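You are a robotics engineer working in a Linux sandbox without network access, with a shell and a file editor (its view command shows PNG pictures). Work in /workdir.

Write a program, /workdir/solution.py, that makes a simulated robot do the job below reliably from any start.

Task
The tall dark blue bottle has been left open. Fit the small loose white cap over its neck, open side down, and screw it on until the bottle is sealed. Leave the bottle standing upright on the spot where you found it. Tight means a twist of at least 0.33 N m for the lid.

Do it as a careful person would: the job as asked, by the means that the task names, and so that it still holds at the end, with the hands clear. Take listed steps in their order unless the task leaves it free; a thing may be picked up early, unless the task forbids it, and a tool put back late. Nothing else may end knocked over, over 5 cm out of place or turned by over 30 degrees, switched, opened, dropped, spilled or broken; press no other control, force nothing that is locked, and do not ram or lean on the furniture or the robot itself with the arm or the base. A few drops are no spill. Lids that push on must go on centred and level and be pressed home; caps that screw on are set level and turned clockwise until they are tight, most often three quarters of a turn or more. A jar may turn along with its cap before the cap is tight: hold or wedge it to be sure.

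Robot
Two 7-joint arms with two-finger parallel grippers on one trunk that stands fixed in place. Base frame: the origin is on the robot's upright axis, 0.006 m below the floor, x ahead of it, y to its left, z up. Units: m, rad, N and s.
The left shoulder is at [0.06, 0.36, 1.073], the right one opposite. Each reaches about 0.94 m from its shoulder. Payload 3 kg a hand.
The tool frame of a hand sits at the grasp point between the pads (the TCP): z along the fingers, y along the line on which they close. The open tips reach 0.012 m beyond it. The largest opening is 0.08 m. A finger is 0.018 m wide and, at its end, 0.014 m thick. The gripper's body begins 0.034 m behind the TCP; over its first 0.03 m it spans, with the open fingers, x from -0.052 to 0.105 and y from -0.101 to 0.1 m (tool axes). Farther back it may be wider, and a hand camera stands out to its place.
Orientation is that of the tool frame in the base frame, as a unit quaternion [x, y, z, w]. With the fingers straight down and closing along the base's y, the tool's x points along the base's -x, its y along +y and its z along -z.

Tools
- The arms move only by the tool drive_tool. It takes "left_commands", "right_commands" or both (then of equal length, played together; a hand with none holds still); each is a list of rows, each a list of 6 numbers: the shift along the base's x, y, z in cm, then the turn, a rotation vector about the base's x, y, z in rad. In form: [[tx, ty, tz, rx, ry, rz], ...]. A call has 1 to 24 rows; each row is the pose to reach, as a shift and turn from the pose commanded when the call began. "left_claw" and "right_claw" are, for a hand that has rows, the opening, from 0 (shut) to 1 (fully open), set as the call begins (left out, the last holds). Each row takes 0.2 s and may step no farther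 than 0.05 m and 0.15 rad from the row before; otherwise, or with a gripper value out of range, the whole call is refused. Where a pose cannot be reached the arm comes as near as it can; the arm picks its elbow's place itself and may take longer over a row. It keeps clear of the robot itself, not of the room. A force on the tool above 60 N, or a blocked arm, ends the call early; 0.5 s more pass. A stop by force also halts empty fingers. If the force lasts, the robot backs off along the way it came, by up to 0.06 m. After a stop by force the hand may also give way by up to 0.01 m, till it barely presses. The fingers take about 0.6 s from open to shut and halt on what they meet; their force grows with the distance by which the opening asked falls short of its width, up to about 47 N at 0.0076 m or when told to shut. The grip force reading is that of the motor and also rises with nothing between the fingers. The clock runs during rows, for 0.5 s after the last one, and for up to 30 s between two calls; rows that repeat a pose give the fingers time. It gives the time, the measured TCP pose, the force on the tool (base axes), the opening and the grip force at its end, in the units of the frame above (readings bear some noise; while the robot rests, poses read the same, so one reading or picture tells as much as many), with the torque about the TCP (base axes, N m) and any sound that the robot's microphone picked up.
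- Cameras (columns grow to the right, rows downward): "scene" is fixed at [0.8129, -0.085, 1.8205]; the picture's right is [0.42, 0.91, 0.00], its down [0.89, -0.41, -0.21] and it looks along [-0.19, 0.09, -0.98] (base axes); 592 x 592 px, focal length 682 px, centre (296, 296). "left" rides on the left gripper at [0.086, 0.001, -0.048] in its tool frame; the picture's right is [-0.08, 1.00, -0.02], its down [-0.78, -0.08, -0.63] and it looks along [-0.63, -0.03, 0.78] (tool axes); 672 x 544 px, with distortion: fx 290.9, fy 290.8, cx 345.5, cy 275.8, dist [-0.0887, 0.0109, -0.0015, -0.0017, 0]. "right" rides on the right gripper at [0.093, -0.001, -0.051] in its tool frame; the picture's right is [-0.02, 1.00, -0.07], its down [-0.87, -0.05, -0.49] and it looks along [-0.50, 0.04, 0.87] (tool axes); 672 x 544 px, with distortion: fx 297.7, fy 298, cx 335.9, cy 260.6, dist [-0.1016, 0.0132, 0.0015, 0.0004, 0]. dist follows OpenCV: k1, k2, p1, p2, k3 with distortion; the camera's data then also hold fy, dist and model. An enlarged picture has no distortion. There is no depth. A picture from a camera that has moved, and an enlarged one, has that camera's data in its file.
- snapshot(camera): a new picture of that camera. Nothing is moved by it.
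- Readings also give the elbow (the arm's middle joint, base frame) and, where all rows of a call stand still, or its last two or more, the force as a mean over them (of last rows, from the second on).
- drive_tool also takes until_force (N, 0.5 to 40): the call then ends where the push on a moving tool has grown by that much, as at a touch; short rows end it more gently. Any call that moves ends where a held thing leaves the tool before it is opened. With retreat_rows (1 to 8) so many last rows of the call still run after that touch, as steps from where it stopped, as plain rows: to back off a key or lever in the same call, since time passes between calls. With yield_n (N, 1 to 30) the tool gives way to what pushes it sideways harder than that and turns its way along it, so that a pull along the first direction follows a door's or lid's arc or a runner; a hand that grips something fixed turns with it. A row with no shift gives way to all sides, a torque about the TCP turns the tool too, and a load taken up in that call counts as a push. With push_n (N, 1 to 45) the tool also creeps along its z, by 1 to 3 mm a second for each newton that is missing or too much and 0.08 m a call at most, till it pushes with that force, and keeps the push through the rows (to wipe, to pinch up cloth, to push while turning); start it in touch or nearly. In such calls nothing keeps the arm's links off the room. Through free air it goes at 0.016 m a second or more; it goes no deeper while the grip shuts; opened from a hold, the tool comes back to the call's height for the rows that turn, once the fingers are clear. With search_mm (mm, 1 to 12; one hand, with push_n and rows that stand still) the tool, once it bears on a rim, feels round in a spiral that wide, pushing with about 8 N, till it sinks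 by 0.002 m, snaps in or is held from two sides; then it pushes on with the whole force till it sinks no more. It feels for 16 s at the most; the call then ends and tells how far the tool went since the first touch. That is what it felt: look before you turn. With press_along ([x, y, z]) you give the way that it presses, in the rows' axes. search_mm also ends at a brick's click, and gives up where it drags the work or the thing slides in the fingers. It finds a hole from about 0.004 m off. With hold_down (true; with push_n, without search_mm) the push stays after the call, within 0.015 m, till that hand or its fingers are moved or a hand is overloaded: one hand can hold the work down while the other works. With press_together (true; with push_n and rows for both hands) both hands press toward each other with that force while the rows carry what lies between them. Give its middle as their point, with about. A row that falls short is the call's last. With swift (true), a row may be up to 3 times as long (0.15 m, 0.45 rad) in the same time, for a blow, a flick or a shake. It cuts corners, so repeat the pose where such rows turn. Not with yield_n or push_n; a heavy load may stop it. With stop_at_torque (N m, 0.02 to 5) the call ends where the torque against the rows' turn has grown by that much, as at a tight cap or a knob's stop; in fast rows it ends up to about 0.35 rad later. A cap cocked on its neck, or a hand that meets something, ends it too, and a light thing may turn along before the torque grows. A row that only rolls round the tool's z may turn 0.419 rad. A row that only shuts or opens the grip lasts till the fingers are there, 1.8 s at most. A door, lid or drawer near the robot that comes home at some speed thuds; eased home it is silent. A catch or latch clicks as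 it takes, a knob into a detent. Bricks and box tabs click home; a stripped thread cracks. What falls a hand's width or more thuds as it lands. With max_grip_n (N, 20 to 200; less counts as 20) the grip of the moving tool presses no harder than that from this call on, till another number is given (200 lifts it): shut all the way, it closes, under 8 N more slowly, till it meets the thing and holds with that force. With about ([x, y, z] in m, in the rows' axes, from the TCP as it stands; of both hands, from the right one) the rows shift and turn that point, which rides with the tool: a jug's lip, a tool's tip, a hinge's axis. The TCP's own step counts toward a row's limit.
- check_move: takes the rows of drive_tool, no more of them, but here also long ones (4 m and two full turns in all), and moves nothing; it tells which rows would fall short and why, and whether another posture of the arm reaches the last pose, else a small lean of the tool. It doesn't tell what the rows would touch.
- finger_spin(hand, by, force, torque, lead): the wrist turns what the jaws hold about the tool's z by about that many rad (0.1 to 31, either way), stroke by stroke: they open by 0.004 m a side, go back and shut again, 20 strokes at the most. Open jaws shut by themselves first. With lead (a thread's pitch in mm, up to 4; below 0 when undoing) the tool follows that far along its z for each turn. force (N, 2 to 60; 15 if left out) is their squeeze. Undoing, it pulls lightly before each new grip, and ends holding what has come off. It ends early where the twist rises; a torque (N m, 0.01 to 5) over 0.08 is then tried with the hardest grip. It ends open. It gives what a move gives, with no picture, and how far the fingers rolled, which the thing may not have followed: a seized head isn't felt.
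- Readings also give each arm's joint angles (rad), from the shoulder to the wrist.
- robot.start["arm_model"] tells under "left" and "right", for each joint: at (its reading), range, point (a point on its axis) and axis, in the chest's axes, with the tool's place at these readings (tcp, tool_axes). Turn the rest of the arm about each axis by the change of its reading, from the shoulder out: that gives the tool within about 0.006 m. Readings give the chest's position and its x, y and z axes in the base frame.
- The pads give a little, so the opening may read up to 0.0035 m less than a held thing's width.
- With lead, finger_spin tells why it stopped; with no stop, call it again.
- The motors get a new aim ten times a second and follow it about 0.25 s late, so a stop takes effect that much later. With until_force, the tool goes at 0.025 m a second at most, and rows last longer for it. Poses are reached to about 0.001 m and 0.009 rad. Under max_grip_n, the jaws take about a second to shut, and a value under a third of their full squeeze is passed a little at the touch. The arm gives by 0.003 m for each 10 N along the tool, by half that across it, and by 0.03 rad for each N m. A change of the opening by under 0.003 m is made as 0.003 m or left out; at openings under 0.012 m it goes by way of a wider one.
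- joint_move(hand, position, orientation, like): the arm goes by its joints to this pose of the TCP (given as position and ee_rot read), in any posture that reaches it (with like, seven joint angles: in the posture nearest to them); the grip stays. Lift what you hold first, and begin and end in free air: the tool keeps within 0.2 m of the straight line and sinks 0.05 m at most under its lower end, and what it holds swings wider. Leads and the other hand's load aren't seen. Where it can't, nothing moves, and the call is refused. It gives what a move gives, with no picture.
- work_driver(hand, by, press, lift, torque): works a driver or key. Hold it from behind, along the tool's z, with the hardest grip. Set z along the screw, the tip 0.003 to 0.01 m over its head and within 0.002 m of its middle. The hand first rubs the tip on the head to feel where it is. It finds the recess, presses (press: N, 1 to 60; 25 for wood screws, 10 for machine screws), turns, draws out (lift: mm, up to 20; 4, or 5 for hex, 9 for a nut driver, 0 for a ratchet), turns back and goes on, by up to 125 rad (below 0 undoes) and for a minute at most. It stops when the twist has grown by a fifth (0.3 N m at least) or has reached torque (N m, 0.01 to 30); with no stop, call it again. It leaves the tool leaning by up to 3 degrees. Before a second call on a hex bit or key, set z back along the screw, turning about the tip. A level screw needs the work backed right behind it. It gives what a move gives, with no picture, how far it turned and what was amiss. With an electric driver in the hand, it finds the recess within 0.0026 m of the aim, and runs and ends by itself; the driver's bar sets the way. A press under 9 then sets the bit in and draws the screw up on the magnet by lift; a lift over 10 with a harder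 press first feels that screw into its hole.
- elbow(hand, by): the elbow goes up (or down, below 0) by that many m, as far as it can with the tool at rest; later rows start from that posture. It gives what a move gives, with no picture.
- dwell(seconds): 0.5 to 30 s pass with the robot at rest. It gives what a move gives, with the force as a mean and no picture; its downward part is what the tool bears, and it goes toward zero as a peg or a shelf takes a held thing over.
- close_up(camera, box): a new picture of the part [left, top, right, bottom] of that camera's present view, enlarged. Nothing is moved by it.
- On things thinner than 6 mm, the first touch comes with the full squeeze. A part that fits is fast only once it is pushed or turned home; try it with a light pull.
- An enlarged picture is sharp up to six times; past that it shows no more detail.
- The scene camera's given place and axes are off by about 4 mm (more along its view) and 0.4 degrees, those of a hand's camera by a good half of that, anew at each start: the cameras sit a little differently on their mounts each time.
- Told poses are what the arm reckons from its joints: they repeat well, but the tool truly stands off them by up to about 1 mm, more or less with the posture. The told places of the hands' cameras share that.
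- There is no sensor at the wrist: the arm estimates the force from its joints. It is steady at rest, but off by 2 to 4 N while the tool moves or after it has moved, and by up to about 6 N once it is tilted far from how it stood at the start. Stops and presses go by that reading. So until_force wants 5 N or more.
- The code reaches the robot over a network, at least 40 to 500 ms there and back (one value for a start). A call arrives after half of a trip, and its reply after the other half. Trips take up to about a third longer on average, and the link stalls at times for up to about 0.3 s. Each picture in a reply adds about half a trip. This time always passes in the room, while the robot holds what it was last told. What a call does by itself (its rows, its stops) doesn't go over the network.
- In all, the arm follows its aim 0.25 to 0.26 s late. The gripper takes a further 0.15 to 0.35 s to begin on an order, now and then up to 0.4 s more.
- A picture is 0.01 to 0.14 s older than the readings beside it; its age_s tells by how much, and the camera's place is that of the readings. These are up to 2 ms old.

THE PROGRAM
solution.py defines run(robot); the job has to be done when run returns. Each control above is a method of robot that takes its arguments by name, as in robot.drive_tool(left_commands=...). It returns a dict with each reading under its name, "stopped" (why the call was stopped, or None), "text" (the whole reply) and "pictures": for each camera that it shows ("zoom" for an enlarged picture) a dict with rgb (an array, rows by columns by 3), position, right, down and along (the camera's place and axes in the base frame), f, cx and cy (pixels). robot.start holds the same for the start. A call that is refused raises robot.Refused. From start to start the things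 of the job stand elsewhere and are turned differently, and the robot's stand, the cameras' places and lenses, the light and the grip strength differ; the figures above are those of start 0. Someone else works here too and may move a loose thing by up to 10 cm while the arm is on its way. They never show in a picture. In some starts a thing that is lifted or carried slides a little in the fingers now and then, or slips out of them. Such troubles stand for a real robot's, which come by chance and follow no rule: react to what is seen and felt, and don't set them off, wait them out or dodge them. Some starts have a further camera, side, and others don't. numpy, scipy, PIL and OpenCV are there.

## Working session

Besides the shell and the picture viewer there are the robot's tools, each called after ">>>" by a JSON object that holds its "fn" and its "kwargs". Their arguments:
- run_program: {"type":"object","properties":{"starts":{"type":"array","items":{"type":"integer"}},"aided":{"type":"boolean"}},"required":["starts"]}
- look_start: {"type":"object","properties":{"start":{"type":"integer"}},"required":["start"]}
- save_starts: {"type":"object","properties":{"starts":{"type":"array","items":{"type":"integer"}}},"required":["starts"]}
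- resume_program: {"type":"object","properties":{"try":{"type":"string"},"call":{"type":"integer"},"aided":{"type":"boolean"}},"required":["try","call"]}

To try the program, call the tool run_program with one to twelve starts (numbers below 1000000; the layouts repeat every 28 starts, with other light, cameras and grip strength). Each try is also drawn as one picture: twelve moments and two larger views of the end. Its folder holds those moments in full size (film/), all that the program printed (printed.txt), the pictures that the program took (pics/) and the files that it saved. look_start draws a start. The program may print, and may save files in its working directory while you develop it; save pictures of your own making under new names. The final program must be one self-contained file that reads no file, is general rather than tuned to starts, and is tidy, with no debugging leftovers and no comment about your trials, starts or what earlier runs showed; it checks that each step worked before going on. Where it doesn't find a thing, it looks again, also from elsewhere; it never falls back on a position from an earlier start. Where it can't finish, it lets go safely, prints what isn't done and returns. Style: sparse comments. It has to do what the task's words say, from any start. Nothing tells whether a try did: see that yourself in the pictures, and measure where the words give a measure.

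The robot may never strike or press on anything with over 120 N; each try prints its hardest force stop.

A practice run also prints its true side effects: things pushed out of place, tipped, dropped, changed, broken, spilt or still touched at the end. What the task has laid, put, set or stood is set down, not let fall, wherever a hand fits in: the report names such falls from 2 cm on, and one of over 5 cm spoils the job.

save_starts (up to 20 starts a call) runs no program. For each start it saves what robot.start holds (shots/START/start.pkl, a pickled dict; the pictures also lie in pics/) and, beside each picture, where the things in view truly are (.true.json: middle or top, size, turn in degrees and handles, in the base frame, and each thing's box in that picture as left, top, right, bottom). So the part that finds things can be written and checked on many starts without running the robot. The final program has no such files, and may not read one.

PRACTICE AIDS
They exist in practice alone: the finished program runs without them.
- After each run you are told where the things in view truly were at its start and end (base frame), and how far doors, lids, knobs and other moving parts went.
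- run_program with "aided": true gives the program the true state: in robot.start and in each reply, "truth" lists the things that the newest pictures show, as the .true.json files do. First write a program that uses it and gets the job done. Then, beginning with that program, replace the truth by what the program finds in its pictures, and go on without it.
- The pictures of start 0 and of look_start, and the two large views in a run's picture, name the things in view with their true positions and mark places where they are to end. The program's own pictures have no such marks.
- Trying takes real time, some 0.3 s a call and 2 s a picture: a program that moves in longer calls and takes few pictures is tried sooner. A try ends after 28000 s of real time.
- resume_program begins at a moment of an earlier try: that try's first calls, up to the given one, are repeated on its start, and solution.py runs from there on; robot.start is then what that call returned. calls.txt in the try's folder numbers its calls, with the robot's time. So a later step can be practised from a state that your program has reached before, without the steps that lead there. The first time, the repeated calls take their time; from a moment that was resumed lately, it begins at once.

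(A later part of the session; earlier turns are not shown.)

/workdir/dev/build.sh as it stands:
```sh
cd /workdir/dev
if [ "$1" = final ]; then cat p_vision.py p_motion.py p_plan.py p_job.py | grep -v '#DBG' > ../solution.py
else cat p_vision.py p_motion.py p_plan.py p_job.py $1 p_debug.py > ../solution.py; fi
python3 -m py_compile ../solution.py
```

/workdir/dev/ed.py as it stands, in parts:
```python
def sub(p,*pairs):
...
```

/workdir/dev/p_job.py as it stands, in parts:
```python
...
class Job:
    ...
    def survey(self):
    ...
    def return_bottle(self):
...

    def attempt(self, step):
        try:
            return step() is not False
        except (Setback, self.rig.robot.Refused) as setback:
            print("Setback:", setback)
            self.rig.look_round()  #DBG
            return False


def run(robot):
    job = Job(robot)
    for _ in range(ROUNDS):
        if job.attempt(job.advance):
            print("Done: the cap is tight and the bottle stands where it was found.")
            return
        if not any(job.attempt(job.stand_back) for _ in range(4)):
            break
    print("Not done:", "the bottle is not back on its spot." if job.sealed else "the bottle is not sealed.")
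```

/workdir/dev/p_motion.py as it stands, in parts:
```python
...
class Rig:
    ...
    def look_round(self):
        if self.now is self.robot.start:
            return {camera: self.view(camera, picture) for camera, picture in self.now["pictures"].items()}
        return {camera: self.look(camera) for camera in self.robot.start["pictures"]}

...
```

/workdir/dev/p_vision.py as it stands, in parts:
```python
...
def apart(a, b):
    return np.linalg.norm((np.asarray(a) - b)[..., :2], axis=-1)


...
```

```bash
cd /workdir; cat dev/p_plan.py; cat dev/ed.py dev/lg.sh dev/shots.py; ls runs | tail -30
```

```text
SIDE = {"left": 1, "right": -1}
OTHER = {"left": "right", "right": "left"}
SHOULDER = {hand: np.array([0.06, 0.36 * side, 1.073]) for hand, side in SIDE.items()}
ARM_SPAN, WRIST_BACK, WRIST_ASIDE = 0.719, 0.207, 0.088
HOLD_HEIGHT, HOLD_DEPTH = 0.10, 0.0045  # TCP above the bench; bottle's axis ahead of the TCP
CARRY_HEIGHT = 0.014
CAP_DEPTH = 0.007  # cap's middle ahead of the TCP
ROCK_FROM, ROCK_TO = 0.45, -1.05  # the leans between which a hand at the cap clears the bench
CLEAR_HEIGHT = 0.32  # a TCP this far above the bench passes over the bottle

# Discs that cover the bottle and the arm that holds it: ahead, aside, radius.
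HOLDER_DISCS = np.array([
    [0, 0, 0.036], [-0.015, 0.045, 0.025], [-0.015, -0.045, 0.025], [-0.067, 0.07, 0.042],
    [-0.067, -0.07, 0.042], [-0.13, 0, 0.08], [-0.22, 0, 0.11], [-0.33, 0, 0.12]])

Plan = namedtuple("Plan", "cost capper mover work_spot cap_spot side_spot", defaults=(None, None))


def spare_reach(hand, place, fingers):
    """How much the arm could still stretch with the TCP at place and the fingers pointing that way."""
    v = place - WRIST_BACK * fingers - SHOULDER[hand]
    along = np.sum(v * fingers, -1)
    across = np.sqrt(np.maximum(np.sum(v * v, -1) - along ** 2, 0))
    return ARM_SPAN - np.hypot(along, across - WRIST_ASIDE)


def hold_yaw(hand, foot):
    return bearing(foot - SHOULDER[hand]) - 0.3 * SIDE[hand]


def spare_for_bottle(hand, foot):
    spare = spare_reach(hand, foot + HOLD_HEIGHT * UP, heading(hold_yaw(hand, foot)))
    return np.minimum(spare, apart(foot, SHOULDER[hand]) - 0.52)


def nearest_hold_yaw(hand, foot, wanted):
    yaws = hold_yaw(hand, foot) + np.linspace(-0.25, 0.25, 51)
    spare = spare_reach(hand, foot + HOLD_HEIGHT * UP, heading(yaws))
    return min(yaws[spare >= min(0.015, spare.max())], key=lambda yaw: abs(yaw - wanted))


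def spare_from_above(hand, place):
    return np.minimum(spare_reach(hand, place, -UP), apart(place, SHOULDER[hand]) - 0.30)


def off_route(point, start, end):
    way, offset = (end - start)[..., :2], (point - start)[..., :2]
    part = np.clip(np.sum(way * offset, -1) / (np.sum(way * way, -1) + 1e-12), 0, 1)
    return apart(offset, part[..., None] * way)


def obstacles(foot, holder=None):
    if holder is None:
        return [(foot, HOLDER_DISCS[0, 2])]
    yaw = hold_yaw(holder, foot)
    return [(foot + a * heading(yaw) + b * heading(yaw + np.pi / 2), r) for a, b, r in HOLDER_DISCS]


def room_for_hand(hand, cap, yaw, discs):
    """The least gap between the discs and a hand that points down at the cap."""
    back = heading(bearing(SHOULDER[hand] - cap))
    gaps = [1.0]
    for middle, radius in discs:
        x, y = (np.sum((cap - middle) * heading(yaw + a), -1) for a in (0, np.pi / 2))
        body = np.hypot(np.maximum(np.abs(x) - 0.052, 0), np.maximum(np.abs(y) - 0.102, 0))
        camera = np.hypot(x - 0.09, y) - 0.032
        wrist = [apart(cap + d * back, middle) - r for d, r in ((0, 0.075), (0.1, 0.125), (0.2, 0.12))]
        gaps += [gap - radius for gap in (body, camera, *wrist)]
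    return np.min(np.broadcast_arrays(*gaps), axis=0)


def choose_pick(hand, cap, discs, may_lean):
    """Yaw and lean for taking the cap off the bench, or None."""
    ahead = bearing(cap - SHOULDER[hand])
    options = [(ahead + SIDE[hand] * a, 0.0) for a in np.arange(-1.6, 1.61, 0.2)]
    if may_lean:
        options += [(ahead, 0.18), (ahead, 0.35), (ahead - SIDE[hand] * np.pi, -0.6)]
    scored = []
    for yaw, lean in options:
        room = room_for_hand(hand, cap, yaw, discs)
        if room > 0.008 and spare_reach(hand, cap, pointing_down(yaw, lean)[:, 2]) > 0.012:
            scored.append((min(room, 0.06) - 0.01 * abs(yaw - ahead) - abs(lean), yaw, lean))
    return max(scored)[1:] if scored else None


def bottle_mover(foot, preferred):
    """The hand that can take the bottle at this place."""
    if spare_for_bottle(preferred, foot) > 0.016:
        return preferred
    return max(HANDS, key=lambda hand: spare_for_bottle(hand, foot))


def passes_cap(cap, foot, spots):
    return off_route(cap, foot, spots) > min(0.075, apart(cap, foot) - 0.001)


def cheapest(spots, cost, allowed):
    cost = np.where(allowed, cost, np.inf)
    return spots[np.argmin(cost)], cost.min()


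def handy_for_cap(hand, places, discs):
    room = room_for_hand(hand, places, bearing(places - SHOULDER[hand]), discs)
    return (room > 0.045) & (spare_from_above(hand, places) > 0.05)


def spot_for_cap(hand, bench, foot, discs):
    """A free place on the bench where this hand can lay the cap."""
    spots = bench.spots(foot[2] + CAP_H / 2, 0.04)
    cost = 0.3 * apart(spots, foot) - np.minimum(bench.margin(spots), 0.14)
    spot, least = cheapest(spots, cost, handy_for_cap(hand, spots, discs))
    if not np.isfinite(least):
        raise Setback("there is no place to lay the cap")
    return spot


def rocking_yaw(hand, cap, foot):
    """The hand dips sideways, away from the bottle."""
    ahead = bearing(cap - SHOULDER[hand])
    return ahead + np.where(ahead > bearing(foot - SHOULDER[hand]), np.pi / 2, -np.pi / 2)


def room_to_rock(hand, cap, foot):
    fingers = np.sin(ROCK_TO) * heading(rocking_yaw(hand, cap, foot)) - np.cos(ROCK_TO) * UP
    return np.minimum(off_route(foot, SHOULDER[hand], cap) - 0.24, spare_reach(hand, cap, fingers) - 0.015)


def plans_for(capper, bench, foot, cap, upturned):
    """Ways to a work spot that both arms reach: directly, with the cap put aside, or with the bottle first."""
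    holder = OTHER[capper]
    mover = bottle_mover(foot, holder)
    spots = np.vstack([foot, bench.spots(foot[2], 0.07)])
    travel = apart(spots, foot)
    inland = np.minimum(bench.margin(spots), 0.14)
    above = spare_from_above(capper, spots + (BOTTLE_H + 0.05) * UP)
    beside = np.minimum(spare_for_bottle(holder, spots), spare_for_bottle(mover, spots))
    reached = (above > 0.014) & (beside > 0.022)
    cost = (0.6 * travel + 0.06 * (travel > 0) + 0.15 * (mover != holder) - inland
            - 2 * np.minimum(above, 0.035) - 2 * np.minimum(beside, 0.045))
    work_spot, base = cheapest(spots, cost, reached)
    if cap is None:
        yield Plan(base, capper, mover, work_spot)
        return

    ahead = bearing(cap - SHOULDER[capper])
    room = np.max([room_for_hand(capper, cap, ahead + a, obstacles(spots, holder))
                   for a in np.arange(-1.6, 1.61, 0.4)], 0)
    if spare_reach(capper, cap, -UP) > 0.02 and not upturned:
        spot, direct = cheapest(spots, cost, reached & (room > 0.025) & passes_cap(cap, foot, spots))
        yield Plan(direct, capper, mover, spot)

    places = spots + (cap[2] - foot[2]) * UP
    handy = handy_for_cap(capper, places, obstacles(work_spot, holder)) & (off_route(places, foot, work_spot) > 0.1)
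    effort = base + 0.2 + 0.4 * apart(places, cap) - inland
    parts = np.linspace(0, 1, 11)
    pick = choose_pick(capper, cap, obstacles(foot), True)
    if pick:
        room = np.min([room_for_hand(capper, cap + p * (places - cap), pick[0], obstacles(foot)) - 0.02 * p
                       for p in parts], 0)
        allowed = handy & (room > 0.014) & (not upturned or room_to_rock(capper, places, foot) > 0)
        place, total = cheapest(places, effort + 0.3 * abs(pick[1]), allowed)
        yield Plan(total, capper, mover, work_spot, place)
    pick = choose_pick(capper, cap, [], True)
    if pick:
        allowed = handy & (not upturned or room_to_rock(capper, places, work_spot) > 0.01)
        place, total = cheapest(places, effort + 0.3 * abs(pick[1]), allowed)
        room = np.min([room_for_hand(capper, cap + p * (place - cap), pick[0], obstacles(spots)) for p in parts], 0)
        allowed = (room > 0.045) & (spare_for_bottle(mover, spots) > 0.035) & passes_cap(cap, foot, spots)
        allowed &= not upturned or room_to_rock(capper, place, spots) > 0.01
        spot, total = cheapest(spots, total + 0.25 + 0.6 * (travel + apart(spots, work_spot)) - inland, allowed)
        yield Plan(total, capper, mover, work_spot, place, spot)


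def plan_work(bench, foot, cap, upturned):
    plans = [p for hand in HANDS for p in plans_for(hand, bench, foot, cap, upturned) if np.isfinite(p.cost)]
    if not plans:
        raise Setback("the arms cannot reach the bottle and the cap")
    return min(plans, key=lambda p: p.cost)
def sub(p,*pairs):
    p='/workdir/dev/'+p; s=open(p).read()
    for a,b in pairs:
        if isinstance(a,tuple):
            i=s.index(a[0]); j=s.index(a[1],i); s=s[:i]+b+s[j:]
        else:
            assert s.count(a)==1,(a,s.count(a))
            s=s.replace(a,b)
    open(p,'w').write(s)
# usage: lg.sh run_start from to
f=$(ls -d /workdir/runs/0*$(echo $1 | cut -d_ -f1)_start$(echo $1 | cut -d_ -f2))/log.txt
sed -n "/^  #$2 /,/^  #$3 /p" $f | sed "s/'head pan, tilt: [^']*',\? \?//; s/ \[\]\$//; s/ q=\[[^]]*\]//; s/drive_tool //; s/; the commanded.*//" | cut -c1-${4:-220}
import pickle, glob, cv2, numpy as np, sys
def rundir(r):
    r=str(r).split('_')
    return sorted(glob.glob(f'/workdir/runs/{int(r[0]):03d}_start'+(r[1] if len(r)>1 else '*')))[0]
def shots(r):
    start,S=pickle.load(open(rundir(r)+'/shots.pkl','rb'))
    for s in S: s['pic']['rgb']=cv2.imdecode(s['pic']['rgb'],1)
    return start,S
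def tile(ims,cols,w,out='/workdir/dev/a.png'):
    h=int(w*ims[0].shape[0]/ims[0].shape[1])
    ims=[cv2.resize(np.ascontiguousarray(i),(w,h),interpolation=cv2.INTER_AREA) for i in ims]
    ims+=[np.zeros_like(ims[0])]*(-len(ims)%cols)
    cv2.imwrite(out,np.vstack([np.hstack(ims[k:k+cols]) for k in range(0,len(ims),cols)])[:,:,::-1])
if __name__=='__main__':
    _,S=shots(sys.argv[1]); ns=[int(a) for a in sys.argv[4:]]
    ims=[cv2.putText(s['pic']['rgb'].copy(),f"{s['n']} {s['cam']}",(5,28),0,1,(255,255,0),2) for s in S if not ns or s['n'] in ns]
    tile(ims,int(sys.argv[2]),int(sys.argv[3]))
005_start4
006_start4
007_start4
008_start19
008_start33
008_start5
009_start4
010_start0
010_start13
010_start7
011_start1
011_start13
011_start3
011_start6
011_start8
011_start9
012_start1
012_start10
012_start11
012_start12
012_start14
012_start15
012_start16
012_start17
012_start18
012_start20
012_start21
012_start22
013_start1
014_start1
```

```bash
cd /workdir; grep -n -B3 -A1 "Setback" runs/014_start1/log.txt | cut -c1-260
```

```text
30-  #21 snap right [([0.684, 0.054, 0.877], 131.0, 0)]
31-sight cap [ 0.7011 -0.1903  0.76    0.     -0.      0.9974] 0.98
32-  joint [ 0.7009 -0.1903  0.7601  0.      0.      0.9971] 0.94
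33:Setback: the cap lies the other way up
34-  #22 snap scene [([0.684, 0.054, 0.877], 131.0, 0)]
--
142-  #108 t=313.9 drive_tool {'max_grip_n': 20, 'right_claw': 0.0} R [0.729, -0.1906, 0.767] F[-1.2, 0.6, 1.4] T[-0.09, -0.22, 0.1] o=0.0372 g=19.6 q=[0.1,0.9,0.2,1.6,-0.3,0.7,0.2] 
143-  #109 t=315.8 drive_tool  R [0.7291, -0.1911, 0.792] F[-1.4, -0.5, -1.0] T[-0.15, -0.09, 0.06] o=0.0372 g=19.2 q=[0.1,0.8,0.2,1.6,-0.3,0.7,0.1] 
144-  #110 t=318.2 drive_tool  R [0.7283, -0.1913, 0.9327] F[-0.2, 1.3, -2.0] T[-0.13, -0.02, 0.08] o=0.027 g=0.0 q=[0.0,0.6,0.3,1.6,-0.2,1.0,0.1] ['heard: thud', 'stopped in row 8 (right hand): the held thing left the tool; the commanded pose is now the measu
145:Setback: the right hand did not get there: stopped in row 8 (right hand): the held thing left the tool; the commanded pose is now the measured one
146-  #111 snap scene [([0.684, 0.055, 0.877], 131.0, 0)]
--
194-  #148 t=388.2 drive_tool  R [0.7242, -0.1798, 0.7914] F[-1.4, 1.1, -1.9] T[-0.17, 0.01, 0.18] o=0.0366 g=19.3 q=[0.1,0.8,0.2,1.6,-0.2,0.7,0.1] 
195-  #149 t=392.4 drive_tool  R [0.7245, -0.1799, 1.0725] F[-0.8, 0.5, 0.5] T[-0.05, -0.03, 0.05] o=0.0366 g=18.5 q=[0.0,0.5,0.3,1.5,-0.1,1.2,0.1] 
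196-  #150 t=394.1 drive_tool  R [0.7143, -0.119, 1.0669] F[0.0, -0.6, -1.2] T[0.15, -0.05, 0.01] o=0.0219 g=0.1 q=[0.1,0.5,0.3,1.4,-0.2,1.3,0.1] ['heard: thud', 'stopped in row 4 (right hand): the held thing left the tool; the commanded pose is now the measur
197:Setback: the right hand did not get there: stopped in row 4 (right hand): the held thing left the tool; the commanded pose is now the measured one
198-  #151 snap scene [([0.684, 0.055, 0.877], 131.0, 0)]
--
278-  #210 t=502.3 drive_tool {'max_grip_n': 20, 'right_claw': 0.0} R [0.7705, -0.13, 0.7669] F[-1.5, 0.6, 0.3] T[-0.14, -0.17, 0.25] o=0.0369 g=19.6 q=[0.1,1.1,0.2,1.2,-0.3,0.9,0.1] 
279-  #211 t=504.2 drive_tool  R [0.7701, -0.1303, 0.7916] F[-1.0, 0.3, -1.5] T[0.0, 0.02, 0.17] o=0.0369 g=18.9 q=[0.1,1.0,0.2,1.3,-0.3,0.9,0.1] 
280-  #212 t=508.1 drive_tool  R [0.7698, -0.13, 1.0695] F[-1.1, 0.0, -2.2] T[-0.09, -0.17, 0.08] o=0.0321 g=0.0 q=[0.1,0.7,0.3,1.1,-0.2,1.4,0.1] ['heard: thud', 'stopped in row 15 (right hand): the held thing left the tool; the commanded pose is now the measu
281:Setback: the right hand did not get there: stopped in row 15 (right hand): the held thing left the tool; the commanded pose is now the measured one
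282-  #213 snap scene [([0.684, 0.055, 0.877], 131.0, 0)]
```

```bash
cd /workdir; sh dev/lg.sh 14_1 40 100 200
```

```text
  #40 snap scene [([0.684, 0.054, 0.877], 131.0, 0)]
  #41 snap right [([0.684, 0.054, 0.877], 131.0, 0)]
  #42 snap left [([0.684, 0.054, 0.877], 131.0, 0)]
check cap [ 0.7036 -0.1911  0.7601] 2.985211769908573 ('scene', 'right', 'left')
check bottle [0.6834 0.0559 0.7541] 1.0
  #43 snap right [([0.684, 0.054, 0.877], 131.0, 0)]
sight cap [ 0.7006 -0.1893  0.762   0.      0.      1.0134] 1.0
  #44 t=190.8 {'right_claw': 1.0} R [0.7008, -0.1894, 0.8794] F[-2.3, -0.1, 3.2] T[-0.2, -0.19, 0.35] o=0.0801 g=0.1 
  #45 snap right [([0.684, 0.054, 0.877], 131.0, 0)]
sight cap [ 0.7001 -0.1901  0.7615  0.      0.      0.9948] 0.92
  #46 t=193.3 {'right_claw': 1.0} R [0.6999, -0.1904, 0.8037] F[-0.7, -0.7, -0.1] T[0.01, -0.02, 0.36] o=0.0801 g=0.0 
  #47 snap right [([0.684, 0.054, 0.877], 131.0, 0)]
sight cap [ 0.7008 -0.1906  0.7605  0.      0.      0.9946] 1.0
  joint [ 0.7007 -0.1904  0.7605 -0.      0.      0.9947] 0.92
  #48 t=196.4 {'right_claw': 0.7} R [0.7005, -0.1904, 0.7675] F[-1.3, -0.8, 0.7] T[0.08, -0.15, 0.11] o=0.0561 g=0.1 
  #49 snap right [([0.684, 0.054, 0.877], 131.0, 0)]
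sight cap [ 0.701  -0.1907  0.7599  0.     -0.      0.9938] 0.98
  joint [ 0.7016 -0.1904  0.7595  0.     -0.      1.0024] 0.88
  #50 t=198.5  R [0.7013, -0.1899, 0.7667] F[-1.7, 0.0, 0.4] T[-0.06, -0.14, 0.5] o=0.0561 g=0.1 
  #51 t=201.5 {'max_grip_n': 20, 'right_claw': 0.0} R [0.7013, -0.1899, 0.7667] F[-1.7, 0.0, 0.5] T[-0.05, -0.14, 0.52] o=0.0372 g=19.5 
  #52 t=203.0  R [0.7014, -0.1901, 0.7743] F[-2.9, -0.8, -2.4] T[-0.01, -0.25, 0.16] o=0.0372 g=19.2 
  #53 t=204.6  R [0.7295, -0.1897, 0.7747] F[-3.1, 0.2, 0.2] T[-0.01, -0.22, 0.11] o=0.0372 g=19.0 
  #54 t=207.6 {'until_force': 6} R [0.7302, -0.1897, 0.7665] F[-0.6, -0.1, 2.1] T[-0.19, 0.03, 0.19] o=0.0372 g=19.3 ["stopped in row 11 (right hand): the force on the tool changed by as much as was a
  #55 t=210.2 {'max_grip_n': 200, 'right_claw': 1.0} R [0.7303, -0.1897, 0.7665] F[-0.5, 0.0, 2.2] T[-0.2, 0.03, 0.19] o=0.0801 g=0.1 
  #56 t=212.1  R [0.7296, -0.1904, 0.8052] F[-1.8, 1.6, -0.6] T[-0.14, -0.14, 0.13] o=0.0801 g=0.0 
  #57 t=213.5  R [0.7306, -0.1902, 0.8052] F[-2.1, 1.1, -0.4] T[-0.05, -0.02, 0.13] o=0.0801 g=0.0 
  #58 t=218.3  R [0.7298, -0.1896, 0.8053] F[-0.7, 1.1, -1.2] T[-0.14, 0.01, 0.29] o=0.0801 g=0.0 
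  #59 snap right [([0.684, 0.054, 0.877], 131.0, 0)]
sight cap [ 0.7302 -0.1883  0.7598  0.      0.      1.0015] 0.98
  #60 t=221.3 {'right_claw': 0.7} R [0.7289, -0.1848, 0.7676] F[-1.0, -0.4, 2.2] T[0.15, 0.11, 0.15] o=0.0561 g=0.1 
  #61 t=224.3 {'max_grip_n': 20, 'right_claw': 0.0} R [0.7289, -0.1844, 0.7677] F[-0.7, 0.0, 2.2] T[0.06, 0.08, 0.14] o=0.0363 g=18.6 
  #62 t=226.2  R [0.7293, -0.1847, 0.7875] F[-1.5, -1.4, -0.7] T[0.02, 0.04, 0.14] o=0.0363 g=18.4 
  #63 t=230.8  R [0.7322, -0.1958, 0.7843] F[-0.7, 4.6, -4.7] T[0.17, 0.02, 0.23] o=0.0363 g=19.1 
  #64 t=233.1 {'until_force': 8} R [0.7323, -0.196, 0.7789] F[0.5, 3.8, -3.5] T[0.24, 0.1, 0.49] o=0.0363 g=18.7 ["stopped in row 7 (right hand): the force on the tool changed by as much as was asked
  #65 t=235.4 {'max_grip_n': 200, 'right_claw': 0.7} R [0.7323, -0.196, 0.7789] F[0.7, 4.0, -3.6] T[0.23, 0.09, 0.52] o=0.0564 g=0.1 
  #66 snap scene [([0.684, 0.054, 0.877], 131.0, 0)]
  #67 snap right [([0.684, 0.054, 0.877], 131.0, 0)]
  #68 snap left [([0.684, 0.054, 0.877], 131.0, 0)]
  #69 t=241.2 {'right_claw': 0.7} R [0.7299, -0.1862, 0.7746] F[0.4, 0.5, 1.7] T[-0.01, 0.21, 0.15] o=0.0564 g=0.0 
  #70 t=244.2 {'max_grip_n': 20, 'right_claw': 0.0} R [0.7298, -0.1861, 0.7745] F[0.3, -0.3, 1.4] T[0.18, 0.33, 0.18] o=0.0366 g=18.0 
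  #71 t=245.7  R [0.7302, -0.1865, 0.783] F[-0.2, -1.0, 0.3] T[0.24, 0.31, 0.09] o=0.0366 g=18.1 
  #72 t=249.7  R [0.7301, -0.1912, 0.7835] F[-0.2, 5.7, -2.3] T[-0.29, -0.02, 0.27] o=0.0366 g=17.9 
  #73 t=252.4 {'until_force': 8} R [0.7303, -0.1911, 0.7717] F[-0.1, 4.4, -0.2] T[-0.4, 0.02, 0.33] o=0.0366 g=18.7 ["stopped in row 10 (right hand): the force on the tool changed by as much as was as
  #74 t=254.6 {'max_grip_n': 200, 'right_claw': 0.7} R [0.7303, -0.1911, 0.7717] F[-0.1, 4.4, -0.2] T[-0.37, 0.0, 0.36] o=0.0555 g=0.0 
  #75 snap scene [([0.684, 0.054, 0.877], 131.0, 0)]
  #76 snap right [([0.684, 0.054, 0.877], 131.0, 0)]
  #77 snap left [([0.684, 0.054, 0.877], 131.0, 0)]
  #78 t=257.2  L [0.4996, 0.2229, 1.1832] F[0.6, -0.9, -0.8] T[-0.08, -0.02, -0.05] o=0.0798 g=0.1 
  #79 t=259.5 {'max_grip_n': 200, 'right_claw': 1.0} R [0.7303, -0.1911, 0.7718] F[0.6, 5.3, -0.7] T[-0.38, 0.09, 0.28] o=0.0795 g=0.1 
  #80 t=261.5  R [0.7306, -0.1911, 0.7962] F[-1.0, 4.1, -4.4] T[-0.02, 0.08, 0.22] o=0.0795 g=0.1 
  #81 t=265.5  R [0.7304, -0.1913, 1.0727] F[-0.4, 3.3, -4.7] T[0.13, 0.05, 0.2] o=0.0795 g=0.1 
  #82 t=269.0  R [0.6036, -0.178, 1.1277] F[1.4, 1.9, -1.3] T[-0.18, 0.06, 0.33] o=0.0795 g=0.1 
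  #83 t=272.6  R [0.477, -0.1655, 1.1824] F[1.9, 0.7, -0.1] T[-0.09, 0.31, 0.08] o=0.0795 g=0.1 
  #84 t=274.0  L [0.4987, 0.2226, 1.1831] F[0.9, -0.5, -0.2] T[-0.09, 0.02, -0.23] o=0.0798 g=0.0 
  #85 t=275.3  R [0.4771, -0.1655, 1.1835] F[0.9, 0.9, -0.5] T[-0.03, 0.23, 0.07] o=0.0795 g=0.2 
  #86 snap scene [([0.684, 0.054, 0.877], 131.0, 0)]
  #87 snap right [([0.684, 0.054, 0.877], 131.0, 0)]
  #88 snap left [([0.684, 0.054, 0.877], 131.0, 0)]
recognise [0.6844 0.0552 0.753 ] 1.0 [ 0.7297 -0.1908  0.7591] 2.9938987394778116 ('left', 'right')
Plan(cost=np.float64(-0.24417044631807464), capper='right', mover='left', work_spot=array([0.6844, 0.0552, 0.7518]), cap_spot=None, side_spot=None)
  #89 t=279.0  L [0.4989, 0.2225, 1.1831] F[0.8, -0.4, -0.2] T[-0.09, 0.01, -0.23] o=0.0798 g=0.0 
  #90 t=284.3 joint_move {'position': [0.594, 0.192, 1.173], 'orientation': [0.657, -0.26, 0.657, 0.26], 'like': [-0.9, 0.8, 1.2, 2.2, 2.4, 0.7, -0.4]} L [0.5944, 0.1925, 1.1727] F[-1.0, -1.1, -2.7] T
  #91 t=286.7  L [0.5938, 0.1396, 1.0219] F[-1.7, -1.4, -1.8] T[-0.24, 0.2, -0.24] o=0.0798 g=0.1 
  #92 snap left [([0.684, 0.054, 0.877], 131.0, 0)]
sight bottle [0.685  0.0533 0.7524] 1.0
  #93 t=289.5  L [0.6083, 0.1253, 0.8517] F[-1.0, -2.6, -2.5] T[-0.13, 0.1, 0.1] o=0.0798 g=0.0 
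  #94 snap left [([0.684, 0.054, 0.877], 131.0, 0)]
sight bottle [0.6862 0.0537 0.7527] 0.9843749999999999
  #95 t=291.6  L [0.6422, 0.0946, 0.8516] F[-1.6, -1.1, -3.1] T[-0.38, 0.04, -0.07] o=0.0798 g=0.2 
  #96 snap left [([0.684, 0.054, 0.877], 131.0, 0)]
sight bottle [0.6854 0.0548 0.7529] 0.9682539682539684
  #97 t=293.7  L [0.6528, 0.0863, 0.8529] F[-1.8, -1.4, -3.2] T[-0.52, 0.16, -0.1] o=0.0798 g=0.0 
  #98 t=296.3  L [0.6824, 0.058, 0.8514] F[-1.5, -2.5, -2.0] T[-0.28, 0.21, 0.05] o=0.0798 g=0.1 
  #99 t=298.6 {'max_grip_n': 200, 'left_claw': 0.0} L [0.682, 0.0575, 0.8514] F[-2.5, -3.0, -1.6] T[-0.23, 0.22, 0.07] o=0.0687 g=38.9 
  #100 t=301.8  R [0.7293, -0.1909, 1.0715] F[-0.4, -0.6, 0.5] T[-0.09, 0.1, 0.22] o=0.0795 g=0.1 
```

```bash
cd /workdir; python3 - <<'E'
import sys; sys.path.insert(0,'dev')
from ed import sub
sub('p_job.py',
(("    def attempt(self, step):","def run(robot):"),'''    def tidy_up(self):
        self.survey()
        if self.home is not None and apart(self.foot, self.home) > 0.015:
            self.return_bottle()

    def attempt(self, step):
        try:
            return step() is not False
        except (Setback, self.rig.robot.Refused, ValueError) as setback:
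            print("Setback:", setback)
            if isinstance(setback, ValueError): import traceback; print("NOTE", traceback.format_exc())  #DBG
            self.rig.look_round()  #DBG
            return False

    def let_go(self):
        return any(self.attempt(self.stand_back) for _ in range(4))


'''),
('''        if not any(job.attempt(job.stand_back) for _ in range(4)):
            break
''','''        if not job.let_go():
            break
    else:
        job.attempt(job.tidy_up)
        job.let_go()
'''))
E
sh dev/build.sh; tail -25 dev/p_job.py
```

```text
    def attempt(self, step):
        try:
            return step() is not False
        except (Setback, self.rig.robot.Refused, ValueError) as setback:
            print("Setback:", setback)
            if isinstance(setback, ValueError): import traceback; print("NOTE", traceback.format_exc())  #DBG
            self.rig.look_round()  #DBG
            return False

    def let_go(self):
        return any(self.attempt(self.stand_back) for _ in range(4))


def run(robot):
    job = Job(robot)
    for _ in range(ROUNDS):
        if job.attempt(job.advance):
            print("Done: the cap is tight and the bottle stands where it was found.")
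            return
        if not job.let_go():
            break
    else:
        job.attempt(job.tidy_up)
        job.let_go()
    print("Not done:", "the bottle is not back on its spot." if job.sealed else "the bottle is not sealed.")
```

>>> {"fn": "run_program", "kwargs": {"starts": [107,108,109,110,111,112,113,114,115,116,117,118]}}

```text
start 107: the program ran to its end; ended at 268 s after 132 calls; force stops 0; side effects: none; picture: runs/015_start107/film.png
truly, at the start (base frame, m): release agent bottle middle [0.655, 0.654, 0.869], turned 98.0 degrees
truly, at the end (base frame, m): release agent bottle middle [0.656, 0.655, 0.869], turned 98.0 degrees
sunk 0.0094 3
NOTE stroke 200 [0.17 0.42 0.6  0.84] idle 0.14
NOTE depth 12.6 lean 0.3
Done: the cap is tight and the bottle stands where it was found.
cpu 6.2

start 108: the program ran to its end; ended at 193 s after 109 calls; force stops 0; side effects: none; picture: runs/015_start108/film.png
truly, at the start (base frame, m): release agent bottle middle [0.806, -0.007, 0.864], turned 113.0 degrees
truly, at the end (base frame, m): release agent bottle middle [0.809, -0.007, 0.864], turned 114.0 degrees
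sunk -0.0012 3
sunk -0.0002 4
sunk 0.0094 5
NOTE stroke 200 [0.18 0.3  0.51 0.66] idle 0.34
NOTE depth 12.2 lean 0.8
Done: the cap is tight and the bottle stands where it was found.
cpu 6.0

start 109: the program ran to its end; ended at 253 s after 122 calls; force stops 0; side effects: none; picture: runs/015_start109/film.png
truly, at the start (base frame, m): release agent bottle middle [0.737, 0.113, 0.86], turned 115.0 degrees
truly, at the end (base frame, m): release agent bottle middle [0.735, 0.113, 0.86], turned 155.0 degrees
sunk 0.0089 2
NOTE stroke 200 [0.16 0.42 0.68] idle -0.12
NOTE depth 12.0 lean 0.3
Done: the cap is tight and the bottle stands where it was found.
cpu 6.6

start 110: the program ran to its end; ended at 325 s after 161 calls; force stops 0; side effects: none; picture: runs/015_start110/film.png
truly, at the start (base frame, m): release agent bottle middle [0.907, -0.129, 0.875], turned -67.0 degrees
truly, at the end (base frame, m): release agent bottle middle [0.905, -0.13, 0.875], turned -73.0 degrees
sunk 0.0089 3
NOTE stroke 200 [0.2  0.57 0.73] idle -0.15
NOTE depth 12.7 lean 0.2
NOTE carry stopped in row 5 (r .. the force on the tool changed by as much as was asked; the commanded pose now lies on the row's line, as far along as the tool got
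Done: the cap is tight and the bottle stands where it was found.
cpu 8.4

start 111: the program ran to its end; ended at 303 s after 146 calls; force stops 0; side effects: none; picture: runs/015_start111/film.png
truly, at the start (base frame, m): release agent bottle middle [0.852, -0.043, 0.871], turned -77.0 degrees
truly, at the end (base frame, m): release agent bottle middle [0.858, -0.042, 0.871], turned -73.0 degrees
sunk 0.0091 1
NOTE stroke 200 [0.1  0.42 0.61 0.88] idle 0.37
NOTE depth 12.0 lean 0.5
Done: the cap is tight and the bottle stands where it was found.
cpu 9.4

start 112: the program ran to its end; ended at 255 s after 135 calls; force stops 0; side effects: none; picture: runs/015_start112/film.png
truly, at the start (base frame, m): release agent bottle middle [0.83, -0.175, 0.875], turned 24.0 degrees
truly, at the end (base frame, m): release agent bottle middle [0.831, -0.175, 0.875], turned 24.0 degrees
sunk 0.0092 1
NOTE stroke 200 [0.2  0.34 0.38 0.4  0.4  0.43 0.44 0.46 0.5  0.5  0.55 0.55 0.59 0.6  0.66] idle 0.07
NOTE depth 12.2 lean 0.3
Done: the cap is tight and the bottle stands where it was found.
cpu 7.9

start 113: the program ran to its end; ended at 209 s after 99 calls; force stops 0; side effects: none; picture: runs/015_start113/film.png
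truly, at the start (base frame, m): release agent bottle middle [0.866, 0.015, 0.877], turned 136.0 degrees
truly, at the end (base frame, m): release agent bottle middle [0.869, 0.017, 0.877], turned 136.0 degrees
sunk 0.0085 3
NOTE stroke 200 [0.21 0.43 0.57 0.72] idle 0.03
NOTE depth 12.2 lean 0.6
Done: the cap is tight and the bottle stands where it was found.
cpu 5.2

start 114: the program ran to its end; ended at 419 s after 177 calls; force stops 0; side effects: none; picture: runs/015_start114/film.png
truly, at the start (base frame, m): release agent bottle middle [0.799, 0.021, 0.868], turned 27.0 degrees
truly, at the end (base frame, m): release agent bottle middle [0.8, 0.021, 0.868], turned 30.0 degrees
Setback: the left hand did not get there: stopped in row 13 (left hand): the held thing left the tool; the commanded pose is now the measured one
sunk 0.0091 3
sunk 0.0086 2
NOTE stroke 200 [0.36 0.64] idle -0.19
NOTE depth 12.7 lean 0.3
Done: the cap is tight and the bottle stands where it was found.
cpu 12.4

start 115: the program ran to its end; ended at 581 s after 343 calls; force stops 0; side effects: none; picture: runs/015_start115/film.png
truly, at the start (base frame, m): release agent bottle middle [0.74, -0.197, 0.861], turned -93.0 degrees
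truly, at the end (base frame, m): release agent bottle middle [0.74, -0.197, 0.861], turned -100.0 degrees
NOTE carry stopped in row 4 (l .. the force on the tool changed by as much as was asked; the commanded pose now lies on the row's line, as far along as the tool got
NOTE carry stopped in row 14 ( .. the force on the tool changed by as much as was asked; the commanded pose now lies on the row's line, as far along as the tool got
NOTE carry stopped in row 4 (l .. the force on the tool changed by as much as was asked; the commanded pose now lies on the row's line, as far along as the tool got
Setback: the right hand did not get there: stopped in row 17 (right hand): the held thing left the tool; the commanded pose is now the measured one
Setback: the cap lies the other way up
NOTE edge 0.06 [ 0.7607 -0.3282  0.7567] [-0.0817 -0.9967  0.    ] 0.0
Setback: the cap is not where it was seen
sunk 0.0088 1
NOTE stroke 200 [0.2  0.38 0.59 0.74] idle -0.07
NOTE depth 12.3 lean 0.4
Done: the cap is tight and the bottle stands where it was found.
cpu 21.1

start 116: the program ran to its end; ended at 201 s after 94 calls; force stops 0; side effects: none; picture: runs/015_start116/film.png
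truly, at the start (base frame, m): release agent bottle middle [0.801, 0.058, 0.873], turned 46.0 degrees
truly, at the end (base frame, m): release agent bottle middle [0.797, 0.055, 0.873], turned 49.0 degrees
sunk 0.0088 2
NOTE stroke 200 [0.26 0.48 0.75] idle -0.26
NOTE depth 12.5 lean 0.3
Done: the cap is tight and the bottle stands where it was found.
cpu 5.6

start 117: the program ran to its end; ended at 503 s after 282 calls; force stops 0; side effects: none; picture: runs/015_start117/film.png
truly, at the start (base frame, m): release agent bottle middle [0.898, -0.053, 0.873], turned -37.0 degrees
truly, at the end (base frame, m): release agent bottle middle [0.897, -0.054, 0.873], turned -38.0 degrees
Setback: the right hand did not get there: stopped in row 6 (right hand): the held thing left the tool; the commanded pose is now the measured one
Setback: the right hand did not get there: stopped in row 11 (right hand): the held thing left the tool; the commanded pose is now the measured one
Setback: the cap lies the other way up
sunk 0.0093 3
NOTE stroke 200 [0.1  0.32 0.75] idle -0.09
NOTE depth 12.5 lean 0.2
Done: the cap is tight and the bottle stands where it was found.
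cpu 16.6

start 118: the program ran to its end; ended at 197 s after 93 calls; force stops 0; side effects: none; picture: runs/015_start118/film.png
truly, at the start (base frame, m): release agent bottle middle [0.848, 0.046, 0.862], turned -25.0 degrees
truly, at the end (base frame, m): release agent bottle middle [0.846, 0.046, 0.862], turned -24.0 degrees
sunk 0.0104 1
NOTE stroke 200 [0.16 0.3  0.52 0.72] idle -0.24
NOTE depth 12.7 lean 0.3
Done: the cap is tight and the bottle stands where it was found.
cpu 5.0
```

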